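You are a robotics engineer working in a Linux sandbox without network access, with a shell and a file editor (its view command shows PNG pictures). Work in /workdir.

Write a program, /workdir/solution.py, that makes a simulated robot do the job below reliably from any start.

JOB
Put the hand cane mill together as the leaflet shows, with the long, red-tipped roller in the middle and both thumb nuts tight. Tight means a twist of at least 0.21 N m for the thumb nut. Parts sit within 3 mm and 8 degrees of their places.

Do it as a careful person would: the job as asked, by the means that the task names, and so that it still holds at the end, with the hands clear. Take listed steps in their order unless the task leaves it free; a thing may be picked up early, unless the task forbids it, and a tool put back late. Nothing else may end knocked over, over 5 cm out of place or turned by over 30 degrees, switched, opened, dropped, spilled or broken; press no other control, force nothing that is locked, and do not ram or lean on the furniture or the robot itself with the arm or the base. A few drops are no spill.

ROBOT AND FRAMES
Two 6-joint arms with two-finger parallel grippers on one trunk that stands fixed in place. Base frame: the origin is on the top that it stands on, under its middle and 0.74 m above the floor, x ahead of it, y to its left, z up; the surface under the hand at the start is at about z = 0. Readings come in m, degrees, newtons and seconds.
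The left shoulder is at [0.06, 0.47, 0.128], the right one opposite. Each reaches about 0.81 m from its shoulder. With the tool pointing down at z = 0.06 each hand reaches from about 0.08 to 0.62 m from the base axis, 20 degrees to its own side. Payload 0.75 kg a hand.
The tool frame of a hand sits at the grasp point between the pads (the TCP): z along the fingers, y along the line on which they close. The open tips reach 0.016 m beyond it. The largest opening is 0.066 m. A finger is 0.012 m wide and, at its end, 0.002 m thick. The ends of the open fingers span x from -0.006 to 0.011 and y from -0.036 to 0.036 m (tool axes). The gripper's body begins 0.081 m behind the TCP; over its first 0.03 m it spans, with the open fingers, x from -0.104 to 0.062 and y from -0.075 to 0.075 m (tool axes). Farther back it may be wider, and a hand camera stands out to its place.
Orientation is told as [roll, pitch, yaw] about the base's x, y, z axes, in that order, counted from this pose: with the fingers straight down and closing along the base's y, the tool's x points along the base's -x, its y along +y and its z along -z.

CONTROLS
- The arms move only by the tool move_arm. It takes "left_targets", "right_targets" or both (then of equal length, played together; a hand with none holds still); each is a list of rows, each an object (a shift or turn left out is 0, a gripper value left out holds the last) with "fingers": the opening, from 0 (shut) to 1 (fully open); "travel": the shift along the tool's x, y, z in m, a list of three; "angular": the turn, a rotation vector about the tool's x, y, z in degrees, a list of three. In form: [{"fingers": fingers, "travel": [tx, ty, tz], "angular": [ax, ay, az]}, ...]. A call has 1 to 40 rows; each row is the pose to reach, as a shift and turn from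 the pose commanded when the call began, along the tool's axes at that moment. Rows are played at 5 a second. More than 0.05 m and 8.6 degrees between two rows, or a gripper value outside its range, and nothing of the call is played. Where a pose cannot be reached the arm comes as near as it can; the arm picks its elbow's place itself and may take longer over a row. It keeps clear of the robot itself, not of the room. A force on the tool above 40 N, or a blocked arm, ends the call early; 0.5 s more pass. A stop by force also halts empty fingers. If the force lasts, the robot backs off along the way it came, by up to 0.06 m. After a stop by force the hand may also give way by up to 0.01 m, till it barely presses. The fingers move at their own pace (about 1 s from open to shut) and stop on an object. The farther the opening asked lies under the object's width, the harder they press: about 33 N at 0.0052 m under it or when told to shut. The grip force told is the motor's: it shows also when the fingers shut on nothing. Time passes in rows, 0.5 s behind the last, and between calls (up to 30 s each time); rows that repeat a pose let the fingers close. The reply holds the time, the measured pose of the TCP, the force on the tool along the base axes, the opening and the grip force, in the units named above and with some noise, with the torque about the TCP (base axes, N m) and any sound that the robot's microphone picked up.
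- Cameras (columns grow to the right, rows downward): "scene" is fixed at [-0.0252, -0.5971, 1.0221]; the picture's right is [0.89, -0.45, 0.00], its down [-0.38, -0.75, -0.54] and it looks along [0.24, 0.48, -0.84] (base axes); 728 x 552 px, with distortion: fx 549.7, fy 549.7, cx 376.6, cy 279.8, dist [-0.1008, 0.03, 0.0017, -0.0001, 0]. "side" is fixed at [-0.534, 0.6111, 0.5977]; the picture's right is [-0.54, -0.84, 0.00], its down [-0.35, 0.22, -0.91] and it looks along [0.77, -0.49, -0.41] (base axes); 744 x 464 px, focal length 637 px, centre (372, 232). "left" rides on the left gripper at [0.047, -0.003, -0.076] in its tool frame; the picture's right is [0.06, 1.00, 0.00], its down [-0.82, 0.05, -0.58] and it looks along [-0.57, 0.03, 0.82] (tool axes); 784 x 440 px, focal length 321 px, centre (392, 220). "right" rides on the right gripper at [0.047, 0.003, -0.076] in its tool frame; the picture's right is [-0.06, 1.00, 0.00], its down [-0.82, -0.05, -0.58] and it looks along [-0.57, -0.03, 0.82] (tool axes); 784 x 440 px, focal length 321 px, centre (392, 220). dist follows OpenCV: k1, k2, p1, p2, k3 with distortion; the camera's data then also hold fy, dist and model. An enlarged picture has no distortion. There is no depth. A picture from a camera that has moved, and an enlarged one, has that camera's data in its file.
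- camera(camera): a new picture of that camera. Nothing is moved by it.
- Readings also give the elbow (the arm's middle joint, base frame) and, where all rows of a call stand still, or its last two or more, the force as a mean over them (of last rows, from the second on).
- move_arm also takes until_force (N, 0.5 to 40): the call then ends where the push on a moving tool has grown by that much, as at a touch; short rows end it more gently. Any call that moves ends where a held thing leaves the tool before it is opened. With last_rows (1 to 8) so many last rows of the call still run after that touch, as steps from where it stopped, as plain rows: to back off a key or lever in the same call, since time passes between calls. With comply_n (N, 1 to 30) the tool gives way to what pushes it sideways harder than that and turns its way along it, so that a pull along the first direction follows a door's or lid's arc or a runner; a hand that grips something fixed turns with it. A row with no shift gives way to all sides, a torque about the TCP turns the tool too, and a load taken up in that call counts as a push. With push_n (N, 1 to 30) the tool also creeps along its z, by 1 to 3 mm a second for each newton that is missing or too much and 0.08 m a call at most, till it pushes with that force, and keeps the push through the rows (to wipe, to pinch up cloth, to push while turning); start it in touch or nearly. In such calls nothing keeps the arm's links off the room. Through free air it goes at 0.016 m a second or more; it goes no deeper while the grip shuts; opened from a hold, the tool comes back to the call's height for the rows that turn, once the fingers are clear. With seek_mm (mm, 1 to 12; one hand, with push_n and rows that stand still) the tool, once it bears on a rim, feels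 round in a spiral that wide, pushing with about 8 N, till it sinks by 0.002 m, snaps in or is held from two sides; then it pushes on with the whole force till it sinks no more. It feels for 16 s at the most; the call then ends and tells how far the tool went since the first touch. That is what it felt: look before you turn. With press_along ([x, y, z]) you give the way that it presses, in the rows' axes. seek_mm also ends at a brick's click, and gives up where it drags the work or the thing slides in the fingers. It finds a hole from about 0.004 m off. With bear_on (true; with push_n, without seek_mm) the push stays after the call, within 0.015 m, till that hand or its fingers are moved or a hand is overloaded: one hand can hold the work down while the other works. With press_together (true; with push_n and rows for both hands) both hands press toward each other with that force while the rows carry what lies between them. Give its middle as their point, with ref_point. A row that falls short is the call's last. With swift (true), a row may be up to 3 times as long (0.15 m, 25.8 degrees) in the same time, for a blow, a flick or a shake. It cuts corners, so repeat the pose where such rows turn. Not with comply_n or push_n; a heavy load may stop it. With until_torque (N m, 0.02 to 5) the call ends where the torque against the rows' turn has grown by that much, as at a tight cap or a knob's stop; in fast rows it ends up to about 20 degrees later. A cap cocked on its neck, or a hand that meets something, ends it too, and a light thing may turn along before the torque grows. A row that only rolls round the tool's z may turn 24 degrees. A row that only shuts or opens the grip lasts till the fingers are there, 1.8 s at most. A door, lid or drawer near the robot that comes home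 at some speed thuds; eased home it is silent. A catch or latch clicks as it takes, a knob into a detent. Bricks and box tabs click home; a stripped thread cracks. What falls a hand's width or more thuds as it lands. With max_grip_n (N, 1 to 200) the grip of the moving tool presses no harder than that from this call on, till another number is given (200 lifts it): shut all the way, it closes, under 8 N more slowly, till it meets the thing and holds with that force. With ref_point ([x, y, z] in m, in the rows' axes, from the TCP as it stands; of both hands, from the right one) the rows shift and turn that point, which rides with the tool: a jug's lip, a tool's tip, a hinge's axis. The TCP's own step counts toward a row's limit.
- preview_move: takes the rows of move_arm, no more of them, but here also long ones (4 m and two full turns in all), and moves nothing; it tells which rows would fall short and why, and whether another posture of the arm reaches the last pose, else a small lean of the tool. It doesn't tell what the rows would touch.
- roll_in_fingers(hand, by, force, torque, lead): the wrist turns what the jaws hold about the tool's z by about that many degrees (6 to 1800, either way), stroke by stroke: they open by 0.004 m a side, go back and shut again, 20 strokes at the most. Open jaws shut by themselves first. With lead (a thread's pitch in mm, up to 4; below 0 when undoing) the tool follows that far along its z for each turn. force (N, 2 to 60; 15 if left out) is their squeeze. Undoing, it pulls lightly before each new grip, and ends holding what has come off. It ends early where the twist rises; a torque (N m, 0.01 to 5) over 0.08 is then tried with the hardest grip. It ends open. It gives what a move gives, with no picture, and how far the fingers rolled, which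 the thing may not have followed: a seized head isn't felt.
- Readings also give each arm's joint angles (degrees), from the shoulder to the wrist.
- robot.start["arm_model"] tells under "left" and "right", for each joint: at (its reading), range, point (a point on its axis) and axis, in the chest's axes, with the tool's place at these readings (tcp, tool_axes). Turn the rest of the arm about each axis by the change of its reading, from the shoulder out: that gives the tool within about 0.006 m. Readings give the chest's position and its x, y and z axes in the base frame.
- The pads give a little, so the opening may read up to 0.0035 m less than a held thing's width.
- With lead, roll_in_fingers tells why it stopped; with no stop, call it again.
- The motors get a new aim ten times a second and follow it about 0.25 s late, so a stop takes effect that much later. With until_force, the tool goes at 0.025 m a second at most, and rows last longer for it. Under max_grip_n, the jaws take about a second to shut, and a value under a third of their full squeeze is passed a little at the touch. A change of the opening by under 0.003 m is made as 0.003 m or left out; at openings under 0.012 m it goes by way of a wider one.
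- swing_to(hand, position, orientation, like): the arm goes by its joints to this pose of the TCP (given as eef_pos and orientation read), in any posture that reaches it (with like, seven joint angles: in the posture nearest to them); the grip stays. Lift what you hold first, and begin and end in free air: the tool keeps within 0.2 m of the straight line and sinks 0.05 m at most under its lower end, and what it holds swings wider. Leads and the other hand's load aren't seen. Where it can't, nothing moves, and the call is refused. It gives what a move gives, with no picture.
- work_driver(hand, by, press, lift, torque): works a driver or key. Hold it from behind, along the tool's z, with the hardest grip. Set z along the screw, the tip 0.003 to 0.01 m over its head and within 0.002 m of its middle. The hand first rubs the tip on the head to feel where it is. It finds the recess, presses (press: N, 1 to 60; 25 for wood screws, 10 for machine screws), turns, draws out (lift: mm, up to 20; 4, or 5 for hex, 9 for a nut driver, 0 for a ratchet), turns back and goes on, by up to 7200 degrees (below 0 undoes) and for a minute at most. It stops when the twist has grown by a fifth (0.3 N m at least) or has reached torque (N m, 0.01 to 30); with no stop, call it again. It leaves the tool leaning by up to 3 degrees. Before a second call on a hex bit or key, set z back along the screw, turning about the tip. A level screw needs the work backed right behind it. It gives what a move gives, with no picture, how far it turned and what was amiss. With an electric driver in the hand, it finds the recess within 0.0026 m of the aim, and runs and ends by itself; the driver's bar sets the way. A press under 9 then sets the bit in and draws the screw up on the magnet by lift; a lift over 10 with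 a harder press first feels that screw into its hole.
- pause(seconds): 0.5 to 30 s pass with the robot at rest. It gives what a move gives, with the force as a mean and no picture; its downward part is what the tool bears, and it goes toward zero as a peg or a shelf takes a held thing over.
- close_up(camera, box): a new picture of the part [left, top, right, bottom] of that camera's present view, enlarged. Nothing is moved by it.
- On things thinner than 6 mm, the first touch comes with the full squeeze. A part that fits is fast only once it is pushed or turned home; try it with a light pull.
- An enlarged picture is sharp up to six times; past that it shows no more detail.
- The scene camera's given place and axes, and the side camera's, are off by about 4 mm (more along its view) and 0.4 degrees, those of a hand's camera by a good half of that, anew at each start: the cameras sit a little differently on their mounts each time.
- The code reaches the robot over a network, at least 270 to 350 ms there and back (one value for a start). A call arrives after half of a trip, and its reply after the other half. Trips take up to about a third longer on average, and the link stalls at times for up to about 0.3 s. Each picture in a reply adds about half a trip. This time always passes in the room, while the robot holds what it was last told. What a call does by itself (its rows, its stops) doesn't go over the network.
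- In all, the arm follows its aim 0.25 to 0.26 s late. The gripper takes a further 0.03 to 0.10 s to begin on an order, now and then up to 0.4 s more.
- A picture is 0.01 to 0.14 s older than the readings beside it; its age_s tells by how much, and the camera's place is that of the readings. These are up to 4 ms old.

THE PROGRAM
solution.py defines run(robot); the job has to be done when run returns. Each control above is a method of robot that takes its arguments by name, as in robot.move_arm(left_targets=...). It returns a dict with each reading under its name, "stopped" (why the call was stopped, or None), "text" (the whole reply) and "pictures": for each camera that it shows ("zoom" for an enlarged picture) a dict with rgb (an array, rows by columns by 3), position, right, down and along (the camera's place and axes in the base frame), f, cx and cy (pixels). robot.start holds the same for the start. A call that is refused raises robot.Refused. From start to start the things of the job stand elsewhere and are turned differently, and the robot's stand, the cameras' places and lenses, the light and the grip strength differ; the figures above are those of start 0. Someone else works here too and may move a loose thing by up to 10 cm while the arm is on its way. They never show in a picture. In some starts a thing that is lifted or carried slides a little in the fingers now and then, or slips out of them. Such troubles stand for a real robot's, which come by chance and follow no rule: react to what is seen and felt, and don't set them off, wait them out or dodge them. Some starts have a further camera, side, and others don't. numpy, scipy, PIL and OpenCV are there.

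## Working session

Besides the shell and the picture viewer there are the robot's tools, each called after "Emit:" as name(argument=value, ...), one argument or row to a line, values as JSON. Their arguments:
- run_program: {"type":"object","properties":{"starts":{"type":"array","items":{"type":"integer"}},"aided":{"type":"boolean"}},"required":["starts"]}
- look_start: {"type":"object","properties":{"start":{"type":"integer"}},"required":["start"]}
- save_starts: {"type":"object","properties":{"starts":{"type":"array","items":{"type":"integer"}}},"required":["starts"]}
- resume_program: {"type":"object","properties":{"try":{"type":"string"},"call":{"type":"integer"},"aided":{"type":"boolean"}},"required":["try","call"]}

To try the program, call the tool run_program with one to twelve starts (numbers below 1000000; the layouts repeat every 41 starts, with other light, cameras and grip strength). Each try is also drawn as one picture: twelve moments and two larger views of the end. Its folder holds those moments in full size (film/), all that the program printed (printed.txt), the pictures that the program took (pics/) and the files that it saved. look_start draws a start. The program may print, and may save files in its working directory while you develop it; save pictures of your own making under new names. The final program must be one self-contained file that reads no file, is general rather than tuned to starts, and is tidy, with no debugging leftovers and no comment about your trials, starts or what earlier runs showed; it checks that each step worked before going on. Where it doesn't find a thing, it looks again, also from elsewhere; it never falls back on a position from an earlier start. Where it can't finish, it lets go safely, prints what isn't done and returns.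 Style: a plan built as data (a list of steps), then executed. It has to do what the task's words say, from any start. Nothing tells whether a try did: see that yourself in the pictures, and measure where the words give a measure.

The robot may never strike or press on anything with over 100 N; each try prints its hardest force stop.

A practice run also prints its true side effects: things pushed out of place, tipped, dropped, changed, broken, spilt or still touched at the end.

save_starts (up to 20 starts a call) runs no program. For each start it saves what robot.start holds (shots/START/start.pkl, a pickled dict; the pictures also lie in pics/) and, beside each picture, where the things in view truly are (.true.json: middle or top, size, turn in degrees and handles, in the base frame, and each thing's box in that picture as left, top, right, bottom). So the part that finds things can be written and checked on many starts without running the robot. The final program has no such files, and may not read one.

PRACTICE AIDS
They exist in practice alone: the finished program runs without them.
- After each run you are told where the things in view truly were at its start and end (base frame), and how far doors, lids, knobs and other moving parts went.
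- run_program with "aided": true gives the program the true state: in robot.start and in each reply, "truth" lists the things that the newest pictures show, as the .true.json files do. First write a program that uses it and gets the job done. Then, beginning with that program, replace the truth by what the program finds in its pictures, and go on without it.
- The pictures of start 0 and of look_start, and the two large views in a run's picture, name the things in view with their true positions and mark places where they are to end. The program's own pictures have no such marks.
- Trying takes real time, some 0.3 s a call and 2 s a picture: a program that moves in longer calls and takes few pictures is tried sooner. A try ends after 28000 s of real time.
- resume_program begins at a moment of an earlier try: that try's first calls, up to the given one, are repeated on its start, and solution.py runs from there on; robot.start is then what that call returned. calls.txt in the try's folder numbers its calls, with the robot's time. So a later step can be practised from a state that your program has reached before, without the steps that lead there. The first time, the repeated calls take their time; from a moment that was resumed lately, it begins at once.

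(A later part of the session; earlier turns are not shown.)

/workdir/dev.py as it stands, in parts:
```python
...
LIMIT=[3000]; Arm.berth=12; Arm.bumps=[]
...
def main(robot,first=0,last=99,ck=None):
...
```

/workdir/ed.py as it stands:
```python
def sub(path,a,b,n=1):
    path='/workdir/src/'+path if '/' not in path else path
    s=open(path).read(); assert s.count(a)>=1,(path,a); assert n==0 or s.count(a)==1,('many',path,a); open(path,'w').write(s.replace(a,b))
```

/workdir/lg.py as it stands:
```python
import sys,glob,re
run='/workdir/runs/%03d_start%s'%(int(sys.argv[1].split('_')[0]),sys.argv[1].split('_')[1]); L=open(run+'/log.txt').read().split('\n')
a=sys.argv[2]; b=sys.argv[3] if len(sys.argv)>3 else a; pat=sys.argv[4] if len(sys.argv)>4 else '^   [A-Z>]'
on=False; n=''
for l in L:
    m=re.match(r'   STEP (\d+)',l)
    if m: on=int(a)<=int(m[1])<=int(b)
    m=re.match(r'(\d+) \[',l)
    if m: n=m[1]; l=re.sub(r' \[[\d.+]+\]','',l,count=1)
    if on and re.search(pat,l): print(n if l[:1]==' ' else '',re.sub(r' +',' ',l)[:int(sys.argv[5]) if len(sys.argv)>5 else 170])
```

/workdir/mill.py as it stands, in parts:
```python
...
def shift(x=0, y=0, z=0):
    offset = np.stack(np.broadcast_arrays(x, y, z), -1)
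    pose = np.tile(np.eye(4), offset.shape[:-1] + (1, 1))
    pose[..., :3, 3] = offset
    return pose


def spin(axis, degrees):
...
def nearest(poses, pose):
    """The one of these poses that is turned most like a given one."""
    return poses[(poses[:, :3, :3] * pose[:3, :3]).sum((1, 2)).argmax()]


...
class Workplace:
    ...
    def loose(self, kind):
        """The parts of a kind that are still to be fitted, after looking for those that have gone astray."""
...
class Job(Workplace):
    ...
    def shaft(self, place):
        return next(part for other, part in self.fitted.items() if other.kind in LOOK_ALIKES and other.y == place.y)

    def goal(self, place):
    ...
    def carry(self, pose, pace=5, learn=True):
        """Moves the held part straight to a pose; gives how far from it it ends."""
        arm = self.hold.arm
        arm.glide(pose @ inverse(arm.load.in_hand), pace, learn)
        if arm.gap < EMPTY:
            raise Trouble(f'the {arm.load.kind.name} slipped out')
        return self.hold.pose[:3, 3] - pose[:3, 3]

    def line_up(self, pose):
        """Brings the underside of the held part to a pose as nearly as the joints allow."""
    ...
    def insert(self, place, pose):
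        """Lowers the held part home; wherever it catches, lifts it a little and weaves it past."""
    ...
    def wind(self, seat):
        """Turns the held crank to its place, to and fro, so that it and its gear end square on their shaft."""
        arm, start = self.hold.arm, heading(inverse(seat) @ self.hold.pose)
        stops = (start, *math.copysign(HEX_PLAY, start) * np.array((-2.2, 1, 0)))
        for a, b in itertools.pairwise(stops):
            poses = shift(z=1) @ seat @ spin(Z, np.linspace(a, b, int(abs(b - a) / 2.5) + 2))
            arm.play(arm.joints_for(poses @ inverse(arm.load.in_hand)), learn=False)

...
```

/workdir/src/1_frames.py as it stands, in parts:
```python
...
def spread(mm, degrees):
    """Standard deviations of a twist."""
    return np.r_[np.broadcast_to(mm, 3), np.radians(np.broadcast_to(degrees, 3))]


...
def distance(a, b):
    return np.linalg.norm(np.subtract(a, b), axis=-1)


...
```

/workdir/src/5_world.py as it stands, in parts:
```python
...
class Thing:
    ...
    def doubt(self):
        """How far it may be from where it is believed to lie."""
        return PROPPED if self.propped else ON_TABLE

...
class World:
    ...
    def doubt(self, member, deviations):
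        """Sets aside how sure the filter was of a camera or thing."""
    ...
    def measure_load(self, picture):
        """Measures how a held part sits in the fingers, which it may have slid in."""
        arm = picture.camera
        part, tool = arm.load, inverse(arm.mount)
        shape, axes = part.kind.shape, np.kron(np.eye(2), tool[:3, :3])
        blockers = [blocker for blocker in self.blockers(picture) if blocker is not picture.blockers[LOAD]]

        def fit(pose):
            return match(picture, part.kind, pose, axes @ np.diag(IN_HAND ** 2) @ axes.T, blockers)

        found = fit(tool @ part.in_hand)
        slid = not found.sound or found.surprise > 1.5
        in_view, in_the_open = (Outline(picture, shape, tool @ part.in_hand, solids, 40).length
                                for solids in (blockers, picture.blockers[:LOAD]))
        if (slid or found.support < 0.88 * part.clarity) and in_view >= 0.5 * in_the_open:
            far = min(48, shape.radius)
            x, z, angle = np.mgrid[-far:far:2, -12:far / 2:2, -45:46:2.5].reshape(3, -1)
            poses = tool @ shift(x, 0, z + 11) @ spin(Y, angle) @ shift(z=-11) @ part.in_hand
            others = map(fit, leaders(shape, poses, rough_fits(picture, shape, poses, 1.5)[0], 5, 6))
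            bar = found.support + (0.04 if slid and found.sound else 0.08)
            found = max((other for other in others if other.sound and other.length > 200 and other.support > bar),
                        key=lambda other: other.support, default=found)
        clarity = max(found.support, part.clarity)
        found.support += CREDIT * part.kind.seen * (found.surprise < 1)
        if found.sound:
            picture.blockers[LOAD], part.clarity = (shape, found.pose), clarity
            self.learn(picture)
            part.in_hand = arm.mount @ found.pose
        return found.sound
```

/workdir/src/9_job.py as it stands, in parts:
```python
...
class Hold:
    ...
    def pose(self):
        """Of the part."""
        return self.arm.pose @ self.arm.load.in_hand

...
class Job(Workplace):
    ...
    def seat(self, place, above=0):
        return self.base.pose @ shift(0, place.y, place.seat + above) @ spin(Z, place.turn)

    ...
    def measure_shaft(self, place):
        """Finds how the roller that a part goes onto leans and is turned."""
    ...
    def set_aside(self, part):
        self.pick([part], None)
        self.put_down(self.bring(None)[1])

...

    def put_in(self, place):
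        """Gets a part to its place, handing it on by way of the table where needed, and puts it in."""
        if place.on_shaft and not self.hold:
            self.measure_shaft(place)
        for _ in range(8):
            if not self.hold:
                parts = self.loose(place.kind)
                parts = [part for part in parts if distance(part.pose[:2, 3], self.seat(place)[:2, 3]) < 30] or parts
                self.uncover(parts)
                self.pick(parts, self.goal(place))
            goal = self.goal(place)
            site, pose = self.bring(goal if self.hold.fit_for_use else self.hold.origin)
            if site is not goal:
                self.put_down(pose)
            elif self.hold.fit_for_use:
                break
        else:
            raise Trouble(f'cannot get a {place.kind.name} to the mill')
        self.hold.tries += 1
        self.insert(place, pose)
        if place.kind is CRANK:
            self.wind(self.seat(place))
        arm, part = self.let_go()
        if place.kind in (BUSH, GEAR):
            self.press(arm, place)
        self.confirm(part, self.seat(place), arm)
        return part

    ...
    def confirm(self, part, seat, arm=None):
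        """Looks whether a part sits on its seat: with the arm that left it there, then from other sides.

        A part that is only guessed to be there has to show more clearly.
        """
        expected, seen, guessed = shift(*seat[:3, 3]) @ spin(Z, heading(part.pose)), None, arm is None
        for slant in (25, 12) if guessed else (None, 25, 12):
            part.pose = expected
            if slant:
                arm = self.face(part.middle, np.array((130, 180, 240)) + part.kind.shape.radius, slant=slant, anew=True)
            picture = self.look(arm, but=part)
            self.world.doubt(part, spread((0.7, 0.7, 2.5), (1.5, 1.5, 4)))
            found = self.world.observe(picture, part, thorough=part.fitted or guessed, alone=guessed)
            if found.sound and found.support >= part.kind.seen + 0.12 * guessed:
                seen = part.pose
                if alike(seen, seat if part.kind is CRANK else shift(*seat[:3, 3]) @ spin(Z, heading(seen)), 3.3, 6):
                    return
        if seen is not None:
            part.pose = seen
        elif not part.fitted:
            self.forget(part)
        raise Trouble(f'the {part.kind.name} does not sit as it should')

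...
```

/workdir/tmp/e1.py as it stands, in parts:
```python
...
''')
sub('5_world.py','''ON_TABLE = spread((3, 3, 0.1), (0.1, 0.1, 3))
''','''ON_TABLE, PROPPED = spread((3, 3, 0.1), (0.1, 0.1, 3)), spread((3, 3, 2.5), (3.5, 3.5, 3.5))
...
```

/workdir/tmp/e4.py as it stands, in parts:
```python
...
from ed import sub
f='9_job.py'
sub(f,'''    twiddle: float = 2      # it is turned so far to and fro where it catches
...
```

```bash
cd /workdir && cat solution.py; cat dev.py; ls; ls runs 2>/dev/null | tail -20
```

```text
import sys; sys.path.insert(0,'/workdir')
import dev
from dev import *
def run(robot):
    dev.LIMIT[0]=4000
    f=Job.measure_shaft
    def g(self,place):
        f(self,place); r=self.shaft(place); r.pose=r.pose@spin(Z,29)
    Job.measure_shaft=g
    dev.main(robot,18,99,'/workdir/runs/057_start82/ck_17.pkl')
"""development harness: recording, truth, overlays, checkpoints, mock robot"""
import os
for v in ('OMP_NUM_THREADS','OPENBLAS_NUM_THREADS'): os.environ[v]='1'
import sys,pickle,time,traceback,builtins
import numpy as np, cv2
import mill as m
from mill import *
cv2.setNumThreads(1)
np.set_printoptions(suppress=True,linewidth=200,precision=2)
KINDS={k.name:k for k in (BASE,BLOCK,LEAFLET,SHORT,LONG,TUBE,PLATE,NUT,BUSH,GEAR,CRANK)}
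LIMIT=[3000]; Arm.berth=12; Arm.bumps=[]
class Overtime(Exception): pass
class Rec:
    def __init__(s,robot): s.r=robot; s.start=robot.start; s.Refused=robot.Refused; s.n=0; s.truth=robot.start.get('truth'); s.f=open('log.txt','w'); s.last=robot.start; s.wall=time.time()
    def __getattr__(s,n):
        if n.startswith('__'): raise AttributeError(n)
        def f(**k):
            t0=time.time(); r=getattr(s.r,n)(**k); s.n+=1; t1=time.time(); w=f'[{t0-s.wall:.1f}+{t1-t0:.1f}]'; s.wall=t1
            if r.get('truth'): s.truth=r['truth']
            if (r.get('t') or 0)>LIMIT[0]: raise Overtime()
            if 'left_eef_pos' in r: s.last=r
            extra=[l for l in r['text'].split('\n') if not l.startswith(('left_','right_','t:','chest','left joints allow','right joints allow'))] if n not in('camera','close_up') else ''
            h=k.get('hand') or ('left' if 'left_targets' in k else 'right' if 'right_targets' in k else None); info=k.get('camera','')
            if h and h+'_eef_pos' in r: info=f"{h[0]} {np.array(r[h+'_eef_pos'])*1000} {np.array(r[h+'_orientation'])} gap {r[h+'_finger_gap']*1000:.1f} grip {r[h+'_gripper_force']} F {r[h+'_contact_force']}"
            s.f.write(f"{s.n} {w} {n} t={r.get('t')} {info} {r['stopped'] or ''} {extra or ''}\n"); s.f.flush()
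            return r
        return f
    def log(s,*a): s.f.write('   '+' '.join(map(str,a))+'\n'); s.f.flush()
def truth_pose(t):
    k=KINDS[t['name']]; c=np.array(t['centre'])*1000
    if t['tilt']<5: return shift(c[0],c[1],22 if k is TUBE and c[2]>50 else 0)@spin(Z,t['yaw'])@shift(-51.5 if k is CRANK else 0)
    return shift(c[0],c[1])@spin(Z,t['yaw'])@min(k.rests,key=lambda r:abs(lean(r)-t['tilt']))
def draw(picture,things,blockers=(),colour=(255,0,255),im=None):
    im=picture.rgb[...,::-1].copy() if im is None else im
    for shape,pose in things:
        o=Outline(picture,shape,pose,list(blockers),260)
        if len(o.marks):
            for u in o.project(pose)[0]: cv2.circle(im,(int(u[0]*16),int(u[1]*16)),9,colour,-1,cv2.LINE_AA,4)
    return im
STATE=dict(rec=None,pic=None,im=None,k=0,keep=[])
_match=m.match
def flush():
    if STATE['im'] is not None: cv2.imwrite(f"ov/{STATE['k']:03d}.jpg",STATE['im'],[1,88]); STATE['im']=None
def match(picture,kind,pose,cov,blockers):
    r=_match(picture,kind,pose,cov,blockers); rec=STATE['rec']; shape=kind.shape
    if rec and r.length and STATE.get('on',True):
        if STATE['pic'] is not picture: flush(); STATE.update(pic=picture,im=picture.rgb[...,::-1].copy(),k=rec.n)
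        name=[k.name for k in KINDS.values() if k.shape is shape]; name=name[0] if name else '?'
        rec.log(f"{name}: sup {r.support:.2f} sur {r.surprise:.1f} len {r.length:.0f} d",twist_from(pose,r.pose)*[1,1,1,57.3,57.3,57.3])
        draw(picture,[(shape,r.pose)],blockers,(255,0,255) if r.support>(KINDS[name].seen if name in KINDS else .4) else (0,255,255),STATE['im'])
    return r
m.match=match
def start(robot):
    rec=STATE['rec']=Rec(robot); os.makedirs('ov',exist_ok=True)
    def pr(*a,**k):
        builtins.print(*a,**k); rec.log('>',*a)
        if isinstance(sys.exception(),ValueError): builtins.print(traceback.format_exc()[-500:])
    m.print=pr
    return rec
def seed_truth(job,truth,base):
    job.base=job.world.add(Thing(BASE,shift(*base)),spread((10,10,.05),(.01,.01,2)))
    job.world.add(Thing(LEAFLET,shift(base[0]+325,base[1])@spin(Z,-90)))
    for t in truth:
        if t['name']!='leaflet': job.world.add(Thing(KINDS[t['name']],truth_pose(t)),spread((3,3,.1),(.1,.1,2)))
SHAPES=[FINGER,PALM,LIMB,STAND]+[k.shape for k in KINDS.values()]
class P(pickle.Pickler):
    def persistent_id(s,o):
        if isinstance(o,Rec): return ('rec',0)
        if o is STATE['rec'].Refused: return ('refused',0)
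        if isinstance(o,Relief): o.levels={}
        if isinstance(o,Kind): return ('kind',o.name)
        if isinstance(o,Place): return ('place',o.name)
        if isinstance(o,Shape) and o in SHAPES: return ('shape',SHAPES.index(o))
class U(pickle.Unpickler):
    def persistent_load(s,i): return STATE['rec'] if i[0]=='rec' else STATE['rec'].Refused if i[0]=='refused' else KINDS[i[1]] if i[0]=='kind' else SHAPES[i[1]] if i[0]=='shape' else next(t.place for t in PLAN if t.place and t.place.name==i[1])
def checkpoint(job,tag):
    with open(f'ck_{tag}.pkl','wb') as f: P(f).dump(job)
    STATE['rec'].log(f'CHECKPOINT {tag} call {STATE["rec"].n}')
def restore(path):
    j=U(open(path,'rb')).load(); j.troubles=(Trouble,STATE['rec'].Refused,ValueError); return j


def wrap(cls,name,after):
    f=getattr(cls,name)
    def g(self,*a,**k):
        r=f(self,*a,**k); after(self,r,*a); return r
    setattr(cls,name,g)
def ang(p): return f"{lean(p):.0f}/{heading(p):.0f}"
def instrument(rec):
    L=rec.log
    wrap(Job,'choose',lambda s,r,*a:L('CHOOSE',r[0].kind.name,r[0].pose[:3,3].round(),ang(r[0].pose),r[1].name,f'angle {180-lean(r[2].pose):.0f} w {r[2].width} tilt {180-lean(r[3]@r[2].pose):.0f}'))
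    wrap(Job,'check_load',lambda s,r:L('LOAD',s.hold.seen,twist_from(s.hold.grip.pose,s.hold.present_grip.pose)*[1,1,1,57.3,57.3,57.3],f'gap {s.hold.arm.gap:.1f}'))
    wrap(Job,'carry',lambda s,r,p,*a:L('CARRY',p[:3,3].round(1),'miss',r.round(1)))
    wrap(Job,'weave',lambda s,r,p,*a:L('WEAVE',p[:3,3].round(1),'to',s.hold.pose[:3,3].round(1)))
    wrap(Job,'confirm',lambda s,r,part,seat,*a:L('SEATED',(part.pose[:3,3]-seat[:3,3]).round(1),ang(part.pose)))
    wrap(Workplace,'forget',lambda s,r,t:L('FORGET',t.kind.name,t.pose[:3,3].round()))
    wrap(World,'add',lambda s,r,t,*a:L('ADD',t.kind.name,t.middle.round(),ang(t.pose)))
    wrap(Arm,'roll',lambda s,r,*a:L('ROLL',a,r))
    pf=open('play.txt','w'); _play=Arm.play
    def play(s,path,learn=True):
        lag=s.lag.copy(); _play(s,path,learn); change=path[-1]-path[0]
        pf.write(' '.join(f'{v:.3f}' for v in [rec.n,s.side,learn,bool(s.load),len(path)-1,*path[-1],*np.atleast_2d(change).sum(0),*lag,*(s.joints-path[-1])])+'\n'); pf.flush()
    Arm.play=play
    c=m.candidates
    def cand(*a):
        on=STATE.get('on',True); STATE['on']=False; r=c(*a); STATE['on']=on
        L('CANDS',' '.join(f"{g.kind.name[0]}{g.kind.name.split()[-1][:2]}{lean(g.pose):.0f}({g.middle[0]:.0f},{g.middle[1]:.0f})={g.clarity:.2f}" for g in r[:9]),f'cpu {time.process_time():.0f}'); return r
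    m.candidates=cand
def main(robot,first=0,last=99,ck=None):
    rec=start(robot); instrument(rec)
    try:
        job=restore(ck) if ck else Job(rec,PLAN)
        for i,step in list(enumerate(PLAN))[first:last]:
            rec.log('STEP',i,step.title,f'cpu {time.process_time():.0f}')
            if not job.attempt(step):
                checkpoint(job,'fail'); job.give_up(); builtins.print('NOT DONE',step.title); break
            if i: checkpoint(job,i)
        else: builtins.print('DONE')
    except Overtime: builtins.print('OVERTIME'); checkpoint(job,'fail')
    except Exception: builtins.print(traceback.format_exc()[-900:])
    builtins.print(rec.n,'calls cpu',round(time.process_time()),'MB',__import__('resource').getrusage(0).ru_maxrss//1024); flush()
__pycache__
adds.py
build.py
cal1.py
cal2.py
cal3.py
catches.py
dev.py
dry.py
e.py
ed.py
exp_plate.py
f1.py
f2.py
f3.py
final_051.py
fit.py
g1.py
g2.py
g3.py
gd.py
geo.py
geo2.py
geo3.py
geo4.py
geo5.py
geo6.py
geom.json
jt1.py
jt2.py
kin.py
last.py
lg.py
lib.py
mill.py
mock.py
montage.py
old
p1.py
p2.py
p3.py
p4.py
pics
pics.py
plot.py
rect.py
runs
shapes.py
shots
slides.py
solution.py
src
src_bak_044
src_bak_046
src_bak_049
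src_bak_051
src_bak_055
src_bak_057
src_bak_ctx7
st3.py
start0
sv.py
t1.py
t2.py
t3.py
t4.py
t5.py
t6.py
t7.py
t8.py
t_blk.py
t_blk2.py
t_hue.py
t_sw.py
t_sw2.py
tm.py
tmp
vis.py
wall.py
wrapper.py
055_start74
055_start75
055_start76
055_start77
055_start78
055_start79
055_start80
056_start74
057_start82
057_start83
057_start84
057_start85
057_start86
057_start87
057_start88
057_start89
057_start90
057_start91
058_start82
059_start82
```

```bash
cd /workdir && sed -n 195,281p src/3_vision.py; python3 lg.py 059_start82 0 400 'LOAD|>|WEAVE|CHOOSE|SEATED|FORGET|ADD|STEP' 170 | head -70
```

```text
class Match:
    kind: Kind
    pose: np.ndarray                # in the camera's frame
    information: np.ndarray = None
    support: float = 0              # share of the expected edges that are there
    surprise: float = 0             # standard deviations from what was expected
    length: float = 0               # pixels of expected edge

    @property
    def merit(self):
        return self.support - ODDNESS * self.surprise ** 2

    @property
    def sound(self):
        return self.support >= self.kind.seen and self.surprise < 4.5 and self.length > 50


def match(picture, kind, pose, covariance, blockers):
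    """Fits a thing that is expected at a pose in the camera's frame."""
    root = np.linalg.cholesky(covariance + 1e-10 * np.eye(6))
    outline = Outline(picture, kind.shape, pose, blockers, 160)
    if len(outline.marks) < 12:
        return Match(kind, pose)
    fits = [outline.refine(pose, root, guess, (1.5, 1, 0.8)) for guess in outline.search(pose, root)]
    guess = max(fits, key=lambda fit: fit[2] - ODDNESS * fit[0] @ fit[0])[0]
    outline = Outline(picture, kind.shape, nudge(pose, root @ guess), blockers, 320)
    if len(outline.marks) < 12:
        return Match(kind, pose)
    guess, information, support = outline.refine(pose, root, guess, (1.5, 1.2, 1, 0.8, 0.8))
    return Match(kind, nudge(pose, root @ guess), information, support, np.linalg.norm(guess), outline.length)


def sphere_points(count):
    height = np.linspace(-1, 1, 2 * count + 1)[1::2]
    angle = np.arange(count) * np.pi * (3 - math.sqrt(5))
    return np.c_[np.sqrt(1 - height ** 2)[:, None] * np.c_[np.cos(angle), np.sin(angle)], height]


DIRECTIONS = sphere_points(160)


@functools.cache
def sketch(shape, direction):
    """A few edge marks that show from one of the DIRECTIONS; long parallel edges get less than their share."""
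    eye = shape.middle + max(450, 3 * shape.radius) * DIRECTIONS[direction]
    marks = np.r_[shape.edges(eye), shape.grain]
    marks = marks[~hidden(marks[:, :3] - eye, [(shape, shift(*-eye))])]
    share = marks[:, 6] * np.linalg.norm(np.cross(marks[:, 3:6], DIRECTIONS[direction]), axis=1)
    parallel = np.abs(marks[:, 3:6] @ DIRECTIONS.T).argmax(1)
    tally = np.cumsum(share / np.sqrt(np.maximum(np.bincount(parallel, share), 0.12 * share.sum()))[parallel])
    count = int(np.clip(share.sum() / 8, 36, 70))
    return marks[np.searchsorted(tally, (np.arange(count) + 0.5) / count * tally[-1])].astype(np.float32)


def batches(rows, size):
    return (rows[start:start + size] for start in range(0, len(rows), size))


def rough_fits(picture, shape, poses, slack):
    """How well the picture bears out each of many poses, to within `slack` mm, and the share that shows."""
    eyes = -np.einsum('nji,nj->ni', poses[:, :3, :3], poses[:, :3, 3]) - shape.middle
    levels = np.clip(np.log2(slack * picture.focal / np.linalg.norm(eyes, axis=1)), 0, 3).round().astype(int)
    keys = 4 * (eyes @ DIRECTIONS.T).argmax(1) + levels
    edges, scores, shares = Edges(picture), np.zeros(len(poses)), np.zeros(len(poses))
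    for key in np.unique(keys):
        marks = sketch(shape, key // 4)
        for rows in batches(np.flatnonzero(keys == key), 1000):
            frames = poses[rows, :3].swapaxes(0, 1).astype(np.float32)
            x, y, z = frames[..., :3] @ marks[:, :3].T + frames[..., 3:]
            dx, dy, dz = frames[..., :3] @ marks[:, 3:6].T
            z = np.maximum(z, 1)
            x, y = x / z, y / z
            dx, dy = dx - x * dz, dy - y * dz
            pixels = cv2.merge([picture.focal * side + float(centre) for side, centre in zip((x, y), picture.centre)])
            (cosine, sine), clear = cv2.split(sample(edges.field(2 ** (key % 4)), pixels)), sample(edges.clear, pixels)
            agreement = (cosine * (dy * dy - dx * dx) - 2 * sine * dx * dy) / (dx * dx + dy * dy + 1e-6)
            scores[rows], shares[rows] = (clear * agreement).mean(1), clear.mean(1)
    return scores, shares


def leaders(shape, poses, scores, apart, count):
    """The best poses that differ clearly from each other."""
    best = poses[np.argsort(-scores)[:4000]]
    ends = shape.corners[[shape.corners[:, Z].argmin(), shape.corners[:, Z].argmax()]] * (0, 0, 1)
    if np.ptp(shape.corners[:, X]) > 2 * np.ptp(shape.corners[:, Y]) or shape.radius > 100:
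        ends = shape.corners[[shape.corners[:, X].argmin(), shape.corners[:, X].argmax()]]
    return best[thinned(apply(best, ends).reshape(len(best), -1), apart, count)]Traceback (most recent call last):
  File "/workdir/lg.py", line 2, in <module>
    run='/workdir/runs/%03d_start%s'%(int(sys.argv[1].split('_')[0]),sys.argv[1].split('_')[1]); L=open(run+'/log.txt').read().split('\n')
                                                                                                   ~~~~^^^^^^^^^^^^^^^^
FileNotFoundError: [Errno 2] No such file or directory: '/workdir/runs/059_startstart82/log.txt'
```

```bash
cd /workdir && python3 lg.py 59_82 0 400 'LOAD|>|WEAVE|CHOOSE|SEATED|FORGET|ADD|STEP|crank:' 150 | head -90
```

```text
  STEP 18 fit the right gear cpu 1
4  CHOOSE gear [127. -55. -0.] 0/24 right angle 14 w 27 tilt 14
13  LOAD True [ 0.76 -0.82 -0.21 0.26 0.02 -0.27] gap 26.0
15  LOAD True [ 0.76 -0.81 -0.09 -0.21 -0.41 -0.27] gap 26.0
18  LOAD True [ 0.68 -0.79 -0.24 0.09 -0.32 -0.28] gap 26.0
23  LOAD True [ 1.43 -1.92 -1.07 5.24 3.86 -1.47] gap 26.0
29  WEAVE [298.4 -99.3 149.2] to [298.5 -98.8 146.4]
31  LOAD True [ 1.52 -2.15 -1.59 7.62 5.64 -1.99] gap 26.0
33  WEAVE [300. -99.3 149.6] to [299.5 -98.9 142.5]
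37  LOAD True [ 1.65 -2.12 -1.69 8.37 6.82 -1.98] gap 26.0
46  SEATED [ 0.1 -0.1 1.4] 1/-65
46  STEP 19 fit the crank cpu 4
50  CHOOSE crank [ 319. -369. -0.] 0/-91 right angle 0 w 17 tilt 0
55  crank: sup 0.57 sur 0.5 len 656 d [-0.01 0.71 0.6 0.02 -0.19 0.26]
60  crank: sup 0.72 sur 0.6 len 656 d [ 0.27 -0.58 -0.73 0.33 0.3 0.11]
60  LOAD True [-0.64 0.16 -0.32 0.4 0.28 -0.27] gap 17.3
62  crank: sup 0.75 sur 0.1 len 656 d [-0.05 -0.07 -0.24 0.16 0.01 0.07]
62  LOAD True [-0.78 0.14 -0.57 0.46 0.43 -0.22] gap 17.3
65  crank: sup 0.68 sur 0.5 len 655 d [ 0.18 0.18 0.05 -0.57 0.5 0.28]
65  LOAD True [-0.79 0.09 -0.24 1. -0.17 -0.28] gap 17.3
74  crank: sup 0.73 sur 5.5 len 623 d [ -0.21 5.64 -10.22 -11.74 0.73 0.55]
74  crank: sup 0.62 sur 2.4 len 673 d [-0.85 -1.85 -4.61 3.62 -0.12 -0.68]
74  crank: sup 0.62 sur 3.4 len 672 d [-0.99 -1.56 -8.74 1.14 0.03 -0.58]
74  crank: sup 0.78 sur 4.0 len 638 d [-0.64 -3.14 -8.42 5.92 -0.24 0.13]
74  crank: sup 0.63 sur 2.3 len 674 d [-0.71 -2.06 -0.42 6.1 -0.17 -0.72]
74  crank: sup 0.62 sur 3.2 len 674 d [-0.8 -3.1 -1.57 8.51 -0.3 -0.82]
74  crank: sup 0.78 sur 3.6 len 640 d [-0.64 -3.5 -8.26 3.44 -0.11 0.22]
74  LOAD False [-0.79 0.09 -0.24 1. -0.17 -0.28] gap 17.3
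76  WEAVE [298.8 -50.4 159.9] to [299.1 -49.8 156.7]
78  crank: sup 0.78 sur 5.9 len 644 d [ 0.01 6.84 -8.22 -13.99 1.04 0.88]
78  crank: sup 0.67 sur 3.5 len 664 d [-0.89 -2.83 -7.04 5.56 -0.33 -0.4 ]
78  crank: sup 0.78 sur 4.0 len 640 d [-0.53 -3.07 -8.79 5.74 0.03 0.12]
78  crank: sup 0.62 sur 3.5 len 674 d [-0.86 -1.53 -9.22 1.04 0.28 -0.62]
78  crank: sup 0.68 sur 3.2 len 663 d [-0.73 -3.04 -2.85 8.04 -0.36 -0.46]
78  crank: sup 0.78 sur 3.7 len 643 d [-0.54 -3.42 -8.62 3.26 0.16 0.21]
78  crank: sup 0.62 sur 3.2 len 673 d [-0.8 -4.08 -4.65 5.91 0.09 -0.81]
78  LOAD False [-0.79 0.09 -0.24 1. -0.17 -0.28] gap 17.3
84  WEAVE [300.4 -50.4 159.6] to [289.7 -45.7 151.9]
86  crank: sup 0.17 sur 5.5 len 675 d [-4.19 -4.03 3.67 -4.02 -3.27 7.38]
86  crank: sup 0.12 sur 0.4 len 232 d [ 0.1 0.31 0.42 0.31 -0.65 0.9 ]
86  crank: sup 0.12 sur 0.8 len 389 d [-0.37 0.5 -0.71 -0.46 -1.1 1.09]
86  crank: sup 0.13 sur 1.5 len 352 d [ 0.2 0.61 2.29 -1.21 -0.25 2.34]
86  crank: sup 0.14 sur 1.1 len 472 d [-0.18 0.13 -1.38 -2.36 -0.63 1.33]
86  crank: sup 0.08 sur 2.3 len 539 d [ 0.37 3.62 4.32 -1.12 -0.42 0.66]
86  crank: sup 0.09 sur 0.9 len 493 d [ 0.2 1.3 1.21 -0.34 -1.04 1.35]
86  LOAD False [-0.79 0.09 -0.24 1. -0.17 -0.28] gap 20.0
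86  > Trying to fit the crank: the crank will not go home
91  crank: sup 0.39 sur 1.7 len 628 d [ 0.1 1.81 1.99 -4.05 0.14 0.46]
91  crank: sup 0.61 sur 4.5 len 673 d [-1.91 -4.43 -9.68 2.27 0.53 1.09]
91  crank: sup 0.53 sur 2.7 len 685 d [-1.67 -2.39 -3.6 4.05 0.63 0.4 ]
91  crank: sup 0.43 sur 2.7 len 881 d [-2.42 -0.52 -2.08 1.4 0.35 1.22]
91  crank: sup 0.60 sur 4.2 len 673 d [ -1.8 -2.28 -10.11 -0.17 0.68 1.19]
91  crank: sup 0.36 sur 4.9 len 747 d [-2.9 -4.16 -8.32 -6.47 0.18 1.54]
91  crank: sup 0.61 sur 3.6 len 675 d [-1.72 -4.43 -5.39 4.74 0.54 0.99]
91  LOAD True [ -6.27 -0.89 -0.4 2.02 -28.01 0.33] gap 17.3
95  crank: sup 0.68 sur 1.6 len 657 d [ 0.17 -1.42 -2.34 3.43 -0.62 0.16]
95  crank: sup 0.61 sur 3.9 len 795 d [-0.31 -3.17 -9.69 0.51 0.33 -0.01]
95  crank: sup 0.61 sur 3.3 len 795 d [-0.22 -2.07 -8.46 -1.95 0.44 0.08]
95  crank: sup 0.55 sur 2.1 len 811 d [-0.26 0.45 -5.72 0.89 0.29 0.17]
95  crank: sup 0.28 sur 0.9 len 997 d [ 0.42 -0.72 0.68 2.21 0.12 -0.59]
95  crank: sup 0.60 sur 2.3 len 806 d [ 0.04 -2.18 -2.81 5.34 0.05 -0.26]
95  crank: sup 0.51 sur 1.5 len 687 d [-0.44 0.55 -4.2 -0.72 -0.02 0.24]
95  LOAD True [ -7. -0.16 -4.36 1.68 -24.57 0.81] gap 17.3
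101  crank: sup 0.70 sur 0.4 len 650 d [-0.21 -0.56 -0.09 0.01 0.1 -0.63]
101  CHOOSE crank [ 319. -369. 0.] 0/-91 right angle 0 w 17 tilt 0
104  crank: sup 0.57 sur 0.4 len 659 d [ 0.09 0.17 0.21 0.01 -0.46 0.65]
109  crank: sup 0.77 sur 0.5 len 589 d [ 0.3 0.02 -0.49 0.16 0.35 0.2 ]
109  LOAD True [-0.36 0.15 -0.38 0.27 0.14 0.03] gap 17.3
111  crank: sup 0.74 sur 0.1 len 656 d [-0.03 -0.07 -0.23 0.15 -0.02 0. ]
111  LOAD True [-0.5 0.15 -0.62 0.27 0.29 0.05] gap 17.3
114  crank: sup 0.67 sur 0.5 len 655 d [ 0.2 0.19 0.05 -0.61 0.47 0.21]
114  crank: sup 0.64 sur 4.6 len 624 d [-0.42 -3.51 -1.13 13.17 -0.16 -1.15]
114  crank: sup 0.64 sur 3.7 len 620 d [-0.67 -1.84 -9.77 0.87 0.43 -0.73]
114  crank: sup 0.64 sur 3.6 len 620 d [-0.55 -3.33 -4.93 8.2 0.09 -0.98]
114  crank: sup 0.64 sur 2.8 len 618 d [-0.42 -0.76 -5.22 5.8 0.24 -0.87]
114  crank: sup 0.64 sur 3.7 len 621 d [-0.3 -2.22 0.09 10.77 -0.02 -1.04]
114  crank: sup 0.72 sur 4.2 len 598 d [-0.36 -2.84 -9.99 4.36 0.09 -0.05]
114  LOAD True [-0.52 0.11 -0.27 0.73 -0.35 -0.06] gap 17.3
124  crank: sup 0.73 sur 5.8 len 721 d [ -0.07 6.77 -7.98 -13.74 0.84 0.83]
124  crank: sup 0.64 sur 2.4 len 680 d [-0.78 -1.86 -4.62 3.81 0.09 -0.66]
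124  crank: sup 0.73 sur 4.0 len 718 d [-0.6 -3.14 -8.42 6. -0.14 0.11]
124  crank: sup 0.64 sur 3.4 len 678 d [-0.92 -1.58 -8.78 1.32 0.23 -0.57]
124  crank: sup 0.64 sur 3.0 len 682 d [-0.62 -1.5 -0.48 8.71 -0.15 -0.83]
124  crank: sup 0.64 sur 2.3 len 688 d [-0.67 -2.04 -0.35 6.24 -0.07 -0.75]
124  crank: sup 0.64 sur 3.2 len 683 d [-0.86 -4.11 -4.17 6.18 -0.02 -0.77]
124  LOAD False [-0.52 0.11 -0.27 0.73 -0.35 -0.06] gap 17.3
126  WEAVE [298.8 -50.4 159.6] to [298.8 -50.1 155.4]
128  crank: sup 0.76 sur 5.2 len 653 d [ 0.04 6.18 -7.25 -12.1 0.99 0.85]
128  crank: sup 0.65 sur 2.6 len 669 d [-0.71 -2.49 -3.82 5.56 0.09 -0.74]
128  crank: sup 0.65 sur 3.3 len 669 d [-0.86 -2.22 -7.99 3.08 0.16 -0.68]
```

```bash
cd /workdir && cp -r src src_bak_059 && python3 - <<'E'
from ed import sub
sub('3_vision.py','''    @property
    def sound(self):
        return self.support >= self.kind.seen and self.surprise < 4.5 and self.length > 50
''','''    @property
    def plausible(self):
        return self.surprise < 4.5

    @property
    def sound(self):
        return self.plausible and self.support >= self.kind.seen and self.length > 50
''')
sub('5_world.py','''            bar = found.support + (0.04 if slid and found.sound else 0.08)
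''','''            bar = found.support + (0.04 if slid and found.sound else 0.08) if found.plausible else 0
''')
sub('9_job.py','''        if place.on_shaft and not self.hold:
            self.measure_shaft(place)
        for _ in range(8):
            if not self.hold:
                parts = self.loose(place.kind)
                parts = [part for part in parts if distance(part.pose[:2, 3], self.seat(place)[:2, 3]) < 30] or parts
''','''        if place.on_shaft and not self.hold:
            for part in self.perched(place):
                self.set_aside(part)
            self.measure_shaft(place)
        for _ in range(8):
            if not self.hold:
                parts = self.perched(place) or self.loose(place.kind)
''')
sub('9_job.py','''    def put_in(self, place):
''','''    def perched(self, place):
        """The parts that were left at a place without going home."""
        return [part for part in self.loose(place.kind) if distance(part.pose[:2, 3], self.seat(place)[:2, 3]) < 30]

    def put_in(self, place):
''')
sub('9_job.py','''        for slant in (25, 12) if guessed else (None, 25, 12):
            part.pose = expected
''','''        for slant, leeway in ((25, 1), (12, 1)) if guessed else ((None, 1), (25, 1), (12, 1), (20, 3)):
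            part.pose = expected
''')
sub('9_job.py','''            self.world.doubt(part, spread((0.7, 0.7, 2.5), (1.5, 1.5, 4)))
''','''            self.world.doubt(part, leeway * spread((0.7, 0.7, 2.5), (1.5, 1.5, 4)))
''')
E
python3 build.py; grep -n "def spread" -A4 src/1_frames.py; grep -n "def table_site" -A16 src/7_planning.py; sed -n '/^class Itinerary/,$p' src/7_planning.py | head -90
```

```text
71:def spread(mm, degrees):
72-    """Standard deviations of a twist."""
73-    return np.r_[np.broadcast_to(mm, 3), np.radians(np.broadcast_to(degrees, 3))]
74-
75-
79:def table_site(kind, pose):
80-    return Site(pose @ spin(Z, np.arange(kind.turns) * 360 / kind.turns), ((0, 0, 32), (0, 0, 0)))
81-
82-
83-def grip_costs(arm, site, holds, kind, relief):
84-    """For each grip, how awkward it is at a site (infinite if impossible), and the site's best pose."""
85-    tools = site.poses[:, None] @ np.array([grip.pose for grip in holds])
86-    tilt, slope = 180 - lean(tools), np.abs(90 - lean(tools, Y))
87-    costs = (tilt / kind.easy_tilt) ** 2 + (slope / 10) ** 2 + [grip.cost for grip in holds]
88-    for bump in arm.bumps:
89-        costs += 4 * ((distance(tools[..., :3, 3], bump[:3, 3]) < 45) & (tools[..., :3, Z] @ bump[:3, Z] > 0.94))
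90-    swings = lean(site.poses)[:, None] > [grip.max_lean for grip in holds]
91-    costs[(tilt > site.max_tilt) | (slope > 25) | swings] = np.inf
92-    ways = np.stack([shift(*offset) @ tools for offset in site.track]
93-                    + [shift(*site.way[-1]) @ tools @ shift(z=-BACK_OFF * share) for share in (0.4, 1)], 2)
94-    usable, joints = np.isfinite(costs), np.zeros(ways.shape[:3] + (6,))
95-    joints[usable] = arm.joints_for(ways[usable])
class Itinerary:
    """What it costs to get a part to a goal, straight or by way of the table; with no goal, to any free place."""

    def __init__(self, kind, goal, arms, relief, present_lean):
        self.kind, self.goal, self.arms, self.relief = kind, goal, arms, relief
        leans = [angle for angle in (90, 180) if angle < present_lean + 70 and kind not in (PLATE, CRANK)]
        self.rests = (IDENTITY, *resting(kind.shape, *leans))

    def costs(self, site):
        """For each arm and grip, the cost of holding the part at a site, and its best pose there."""
        costs, poses = zip(*(grip_costs(arm, site, self.kind.grips, self.kind, self.relief) for arm in self.arms))
        return np.array(costs), np.array(poses)

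    def direct(self):
        """The cost of fitting it, for each arm and grip."""
        return self.costs(self.goal)[0] if self.goal else np.full((len(self.arms), len(self.kind.grips)), np.inf)

    def relays(self):
        """Sites on the table, the costs of each arm and grip there, and the cost from there on."""
        sites = relay_sites(self.kind, self.rests, self.arms, self.relief)
        table = np.array([self.direct] + [self.costs(site)[0] for site in sites])
        onward = np.r_[0, np.full(len(sites), np.inf if self.goal else 0)]
        for _ in range(3 if self.goal else 0):
            onward[1:] = HANDING_ON + (table[1:] + (table + onward[:, None, None]).min(0)).min((1, 2))
        return sites, table[1:], onward[1:]

    def totals(self, start):
        """The cost of the whole way, given that of holding the part first, for each arm and grip."""
        if (start + self.direct).min() < start.min() + HANDING_ON:
            return start + self.direct
        _, table, onward = self.relays
        return start + np.minimum(self.direct, (table + onward[:, None, None]).min(0, initial=np.inf))

    def next_stop(self, arm, grip, wanted):
        """The site to which a part in this grip had best go, the one wanted or a relay, and its pose there.

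        A part that has slid far up the fingers is let go a little above the table.
        """
        def option(site, onward=0):
            costs, poses = grip_costs(arm, site, [grip], self.kind, self.relief)
            return costs[0] + onward, site, poses[0]

        best = option(wanted) if wanted else (np.inf,)
        for bearable, drop in ((HANDING_ON, 0), (1e9, 6), (1e9, 12)):
            if best[0] > bearable:
                sites, _, onward = self.relays
                sites = [replace(site, poses=shift(z=drop) @ site.poses) for site in sites]
                best = min([best, *map(option, sites, np.minimum(onward, 99))], key=lambda option: option[0])
        if best[0] == np.inf:
            raise Trouble(f'nowhere to put the {self.kind.name}')
        return best[1:]


def route(arm, goal, relief):
    """Postures through which the arm, with what it holds, gets clear to the goal posture."""
    skin, hand = arm.skin, len(hand_skin(round(arm.gap), 14))

    def length(a, b):
        return np.linalg.norm((b - a) * JOINT_LEVER, axis=-1)

    def price(a, b):
        count = int(length(a, b) / 10) + 1
        joints = a + (b - a) * ((np.arange(count) + 0.5) / count)[:, None]
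        points = apply(arm.pose_at(joints), skin)
        tight, roomy, wide = np.less(relief.clearances(points, TIGHT, ROOMY, WIDE), 0)
        lowest = points[:, :hand, Z].min(1)
        risk = (1000 * tight + 15 * roomy + 5 * wide + 15 * relief.touches(forearm_points(arm, joints), WIDE)
                + 0.8 * (lowest < 160) + 30 * (lowest < relief.unknown))
        return length(a, b) * (1 + risk.mean()) + 25

    def vias(end):
        tool, waist = arm.pose_at(end), spin(Z, arm.side * end[0])
        poses = [shift(*(tool[:3, 3] + waist[:3, :3] @ (-inward, 0, up))) @ waist @ spin(Y, -tilt) @ waist.T
                 @ shift(*-tool[:3, 3]) @ tool for up, inward, tilt in
                 itertools.product((0, 35, 75, 125, 180), (0, 50, 110, 180), (0, 22))][1:]
        joints = arm.joints_for(np.array(poses))
        joints = joints[np.isfinite(arm.strain(joints))]
        return [(end, 0)] + [(via, price(end, via)) for via in joints]

    pairs = sorted(((first[1] + last[1] + length(first[0], last[0]), first, last)
                    for first, last in itertools.product(vias(arm.joints), vias(goal))), key=lambda pair: pair[0])
    hemmed_in = relief.touches(apply(arm.pose, skin), TIGHT)
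    best, best_price = None, np.inf if hemmed_in else 7000 + pairs[0][0] + 2 * length(arm.joints, goal)
    for bound, (first, out), (last, back) in pairs[:400]:
        if bound > best_price:
            break
        total = out + back + price(first, last)
        if total < best_price:
```

```bash
cd /workdir && cat > solution.py <<'E'
import sys; sys.path.insert(0,'/workdir')
import dev
from dev import *
def run(robot):
    dev.LIMIT[0]=4000
    f=Job.measure_shaft; ins=Job.insert; wind=Job.wind
    def g(self,place):
        f(self,place)
        if not self.failures: r=self.shaft(place); r.pose=r.pose@spin(Z,29)
    def i(self,place,pose):
        if self.failures: return ins(self,place,pose)
        top=place.entry-place.seat
        home=nearest(self.goal(place).poses,pose)
        self.line_up(shift(z=top+4)@home)
        self.carry(shift(z=top-7)@home,2.5,learn=False)
    Job.measure_shaft=g; Job.insert=i
    Job.wind=lambda s,seat: s.failures and wind(s,seat)
    dev.main(robot,18,99,'/workdir/runs/057_start82/ck_17.pkl')
E
```

```text
(no output)
```

Emit:
resume_program(
  try="057_start82",
  call=795,
)

```text
start 82: the program ran to its end; ended at 4021 s after 631 calls; force stops 0; side effects: none; picture: runs/060_start82/film.png
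truly, at the start (base frame, m): bronze bush middle [0.373, 0.018, 0.009], turned 149.0 degrees; short roller middle [0.332, 0.163, 0.064], turned 153.0 degrees; gear middle [0.127, -0.335, 0.011], turned -112.0 degrees; bronze bush middle [0.534, 0.148, 0.009], turned -43.0 degrees; long roller middle [0.217, 0.014, 0.075], turned 69.0 degrees; gear middle [0.533, -0.42, 0.011], turned -72.0 degrees; bronze bush middle [0.148, 0.285, 0.009], turned -95.0 degrees; short roller middle [0.313, 0.47, 0.064], turned 42.0 degrees; gear middle [0.128, -0.056, 0.011], turned -36.0 degrees; spacer tube middle [0.425, 0.175, 0.062], turned -90.0 degrees; spacer tube middle [0.425, 0.125, 0.062], turned -90.0 degrees; bridge plate middle [0.444, -0.167, 0.006], turned 91.0 degrees; crank middle [0.321, -0.42, 0.037], turned -91.0 degrees; thumb nut middle [0.122, -0.195, 0.009], turned 17.0 degrees; thumb nut middle [0.215, -0.457, 0.009], turned 165.0 degrees; draining block middle [0.425, 0.265, 0.02], turned -90.0 degrees
truly, at the end (base frame, m): bronze bush middle [0.3, -0.099, 0.118], turned 132.0 degrees; short roller middle [0.3, -0.099, 0.084], turned 30.0 degrees; gear middle [0.3, -0.001, 0.138], turned 45.0 degrees; long roller middle [0.3, -0.05, 0.095], turned 60.0 degrees; gear middle [0.3, -0.05, 0.138], turned 1.0 degrees; short roller middle [0.3, -0.001, 0.084], turned -15.0 degrees; gear middle [0.301, -0.095, 0.156], turned -119.0 degrees; spacer tube middle [0.3, -0.155, 0.07], turned 128.0 degrees; spacer tube middle [0.301, 0.055, 0.07], turned -126.0 degrees; bridge plate middle [0.3, -0.05, 0.115], turned 90.0 degrees; crank middle [0.321, -0.42, 0.037], turned -91.0 degrees; thumb nut middle [0.3, 0.055, 0.13], turned -76.0 degrees; thumb nut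 middle [0.3, -0.155, 0.13], turned -151.0 degrees; leaflet middle [0.632, -0.11, 0.133], turned -84.0 degrees
Trying to fit the right gear: the gear does not sit as it should
Trying to fit the right gear: cannot find a gear
Trying to fit the right gear: cannot find a gear
Trying to fit the right gear: cannot find a gear
Trying to fit the right gear: cannot find a gear
Trying to fit the right gear: cannot find a gear
Trying to fit the right gear: cannot find a gear
OVERTIME
631 calls cpu 289 MB 329
```

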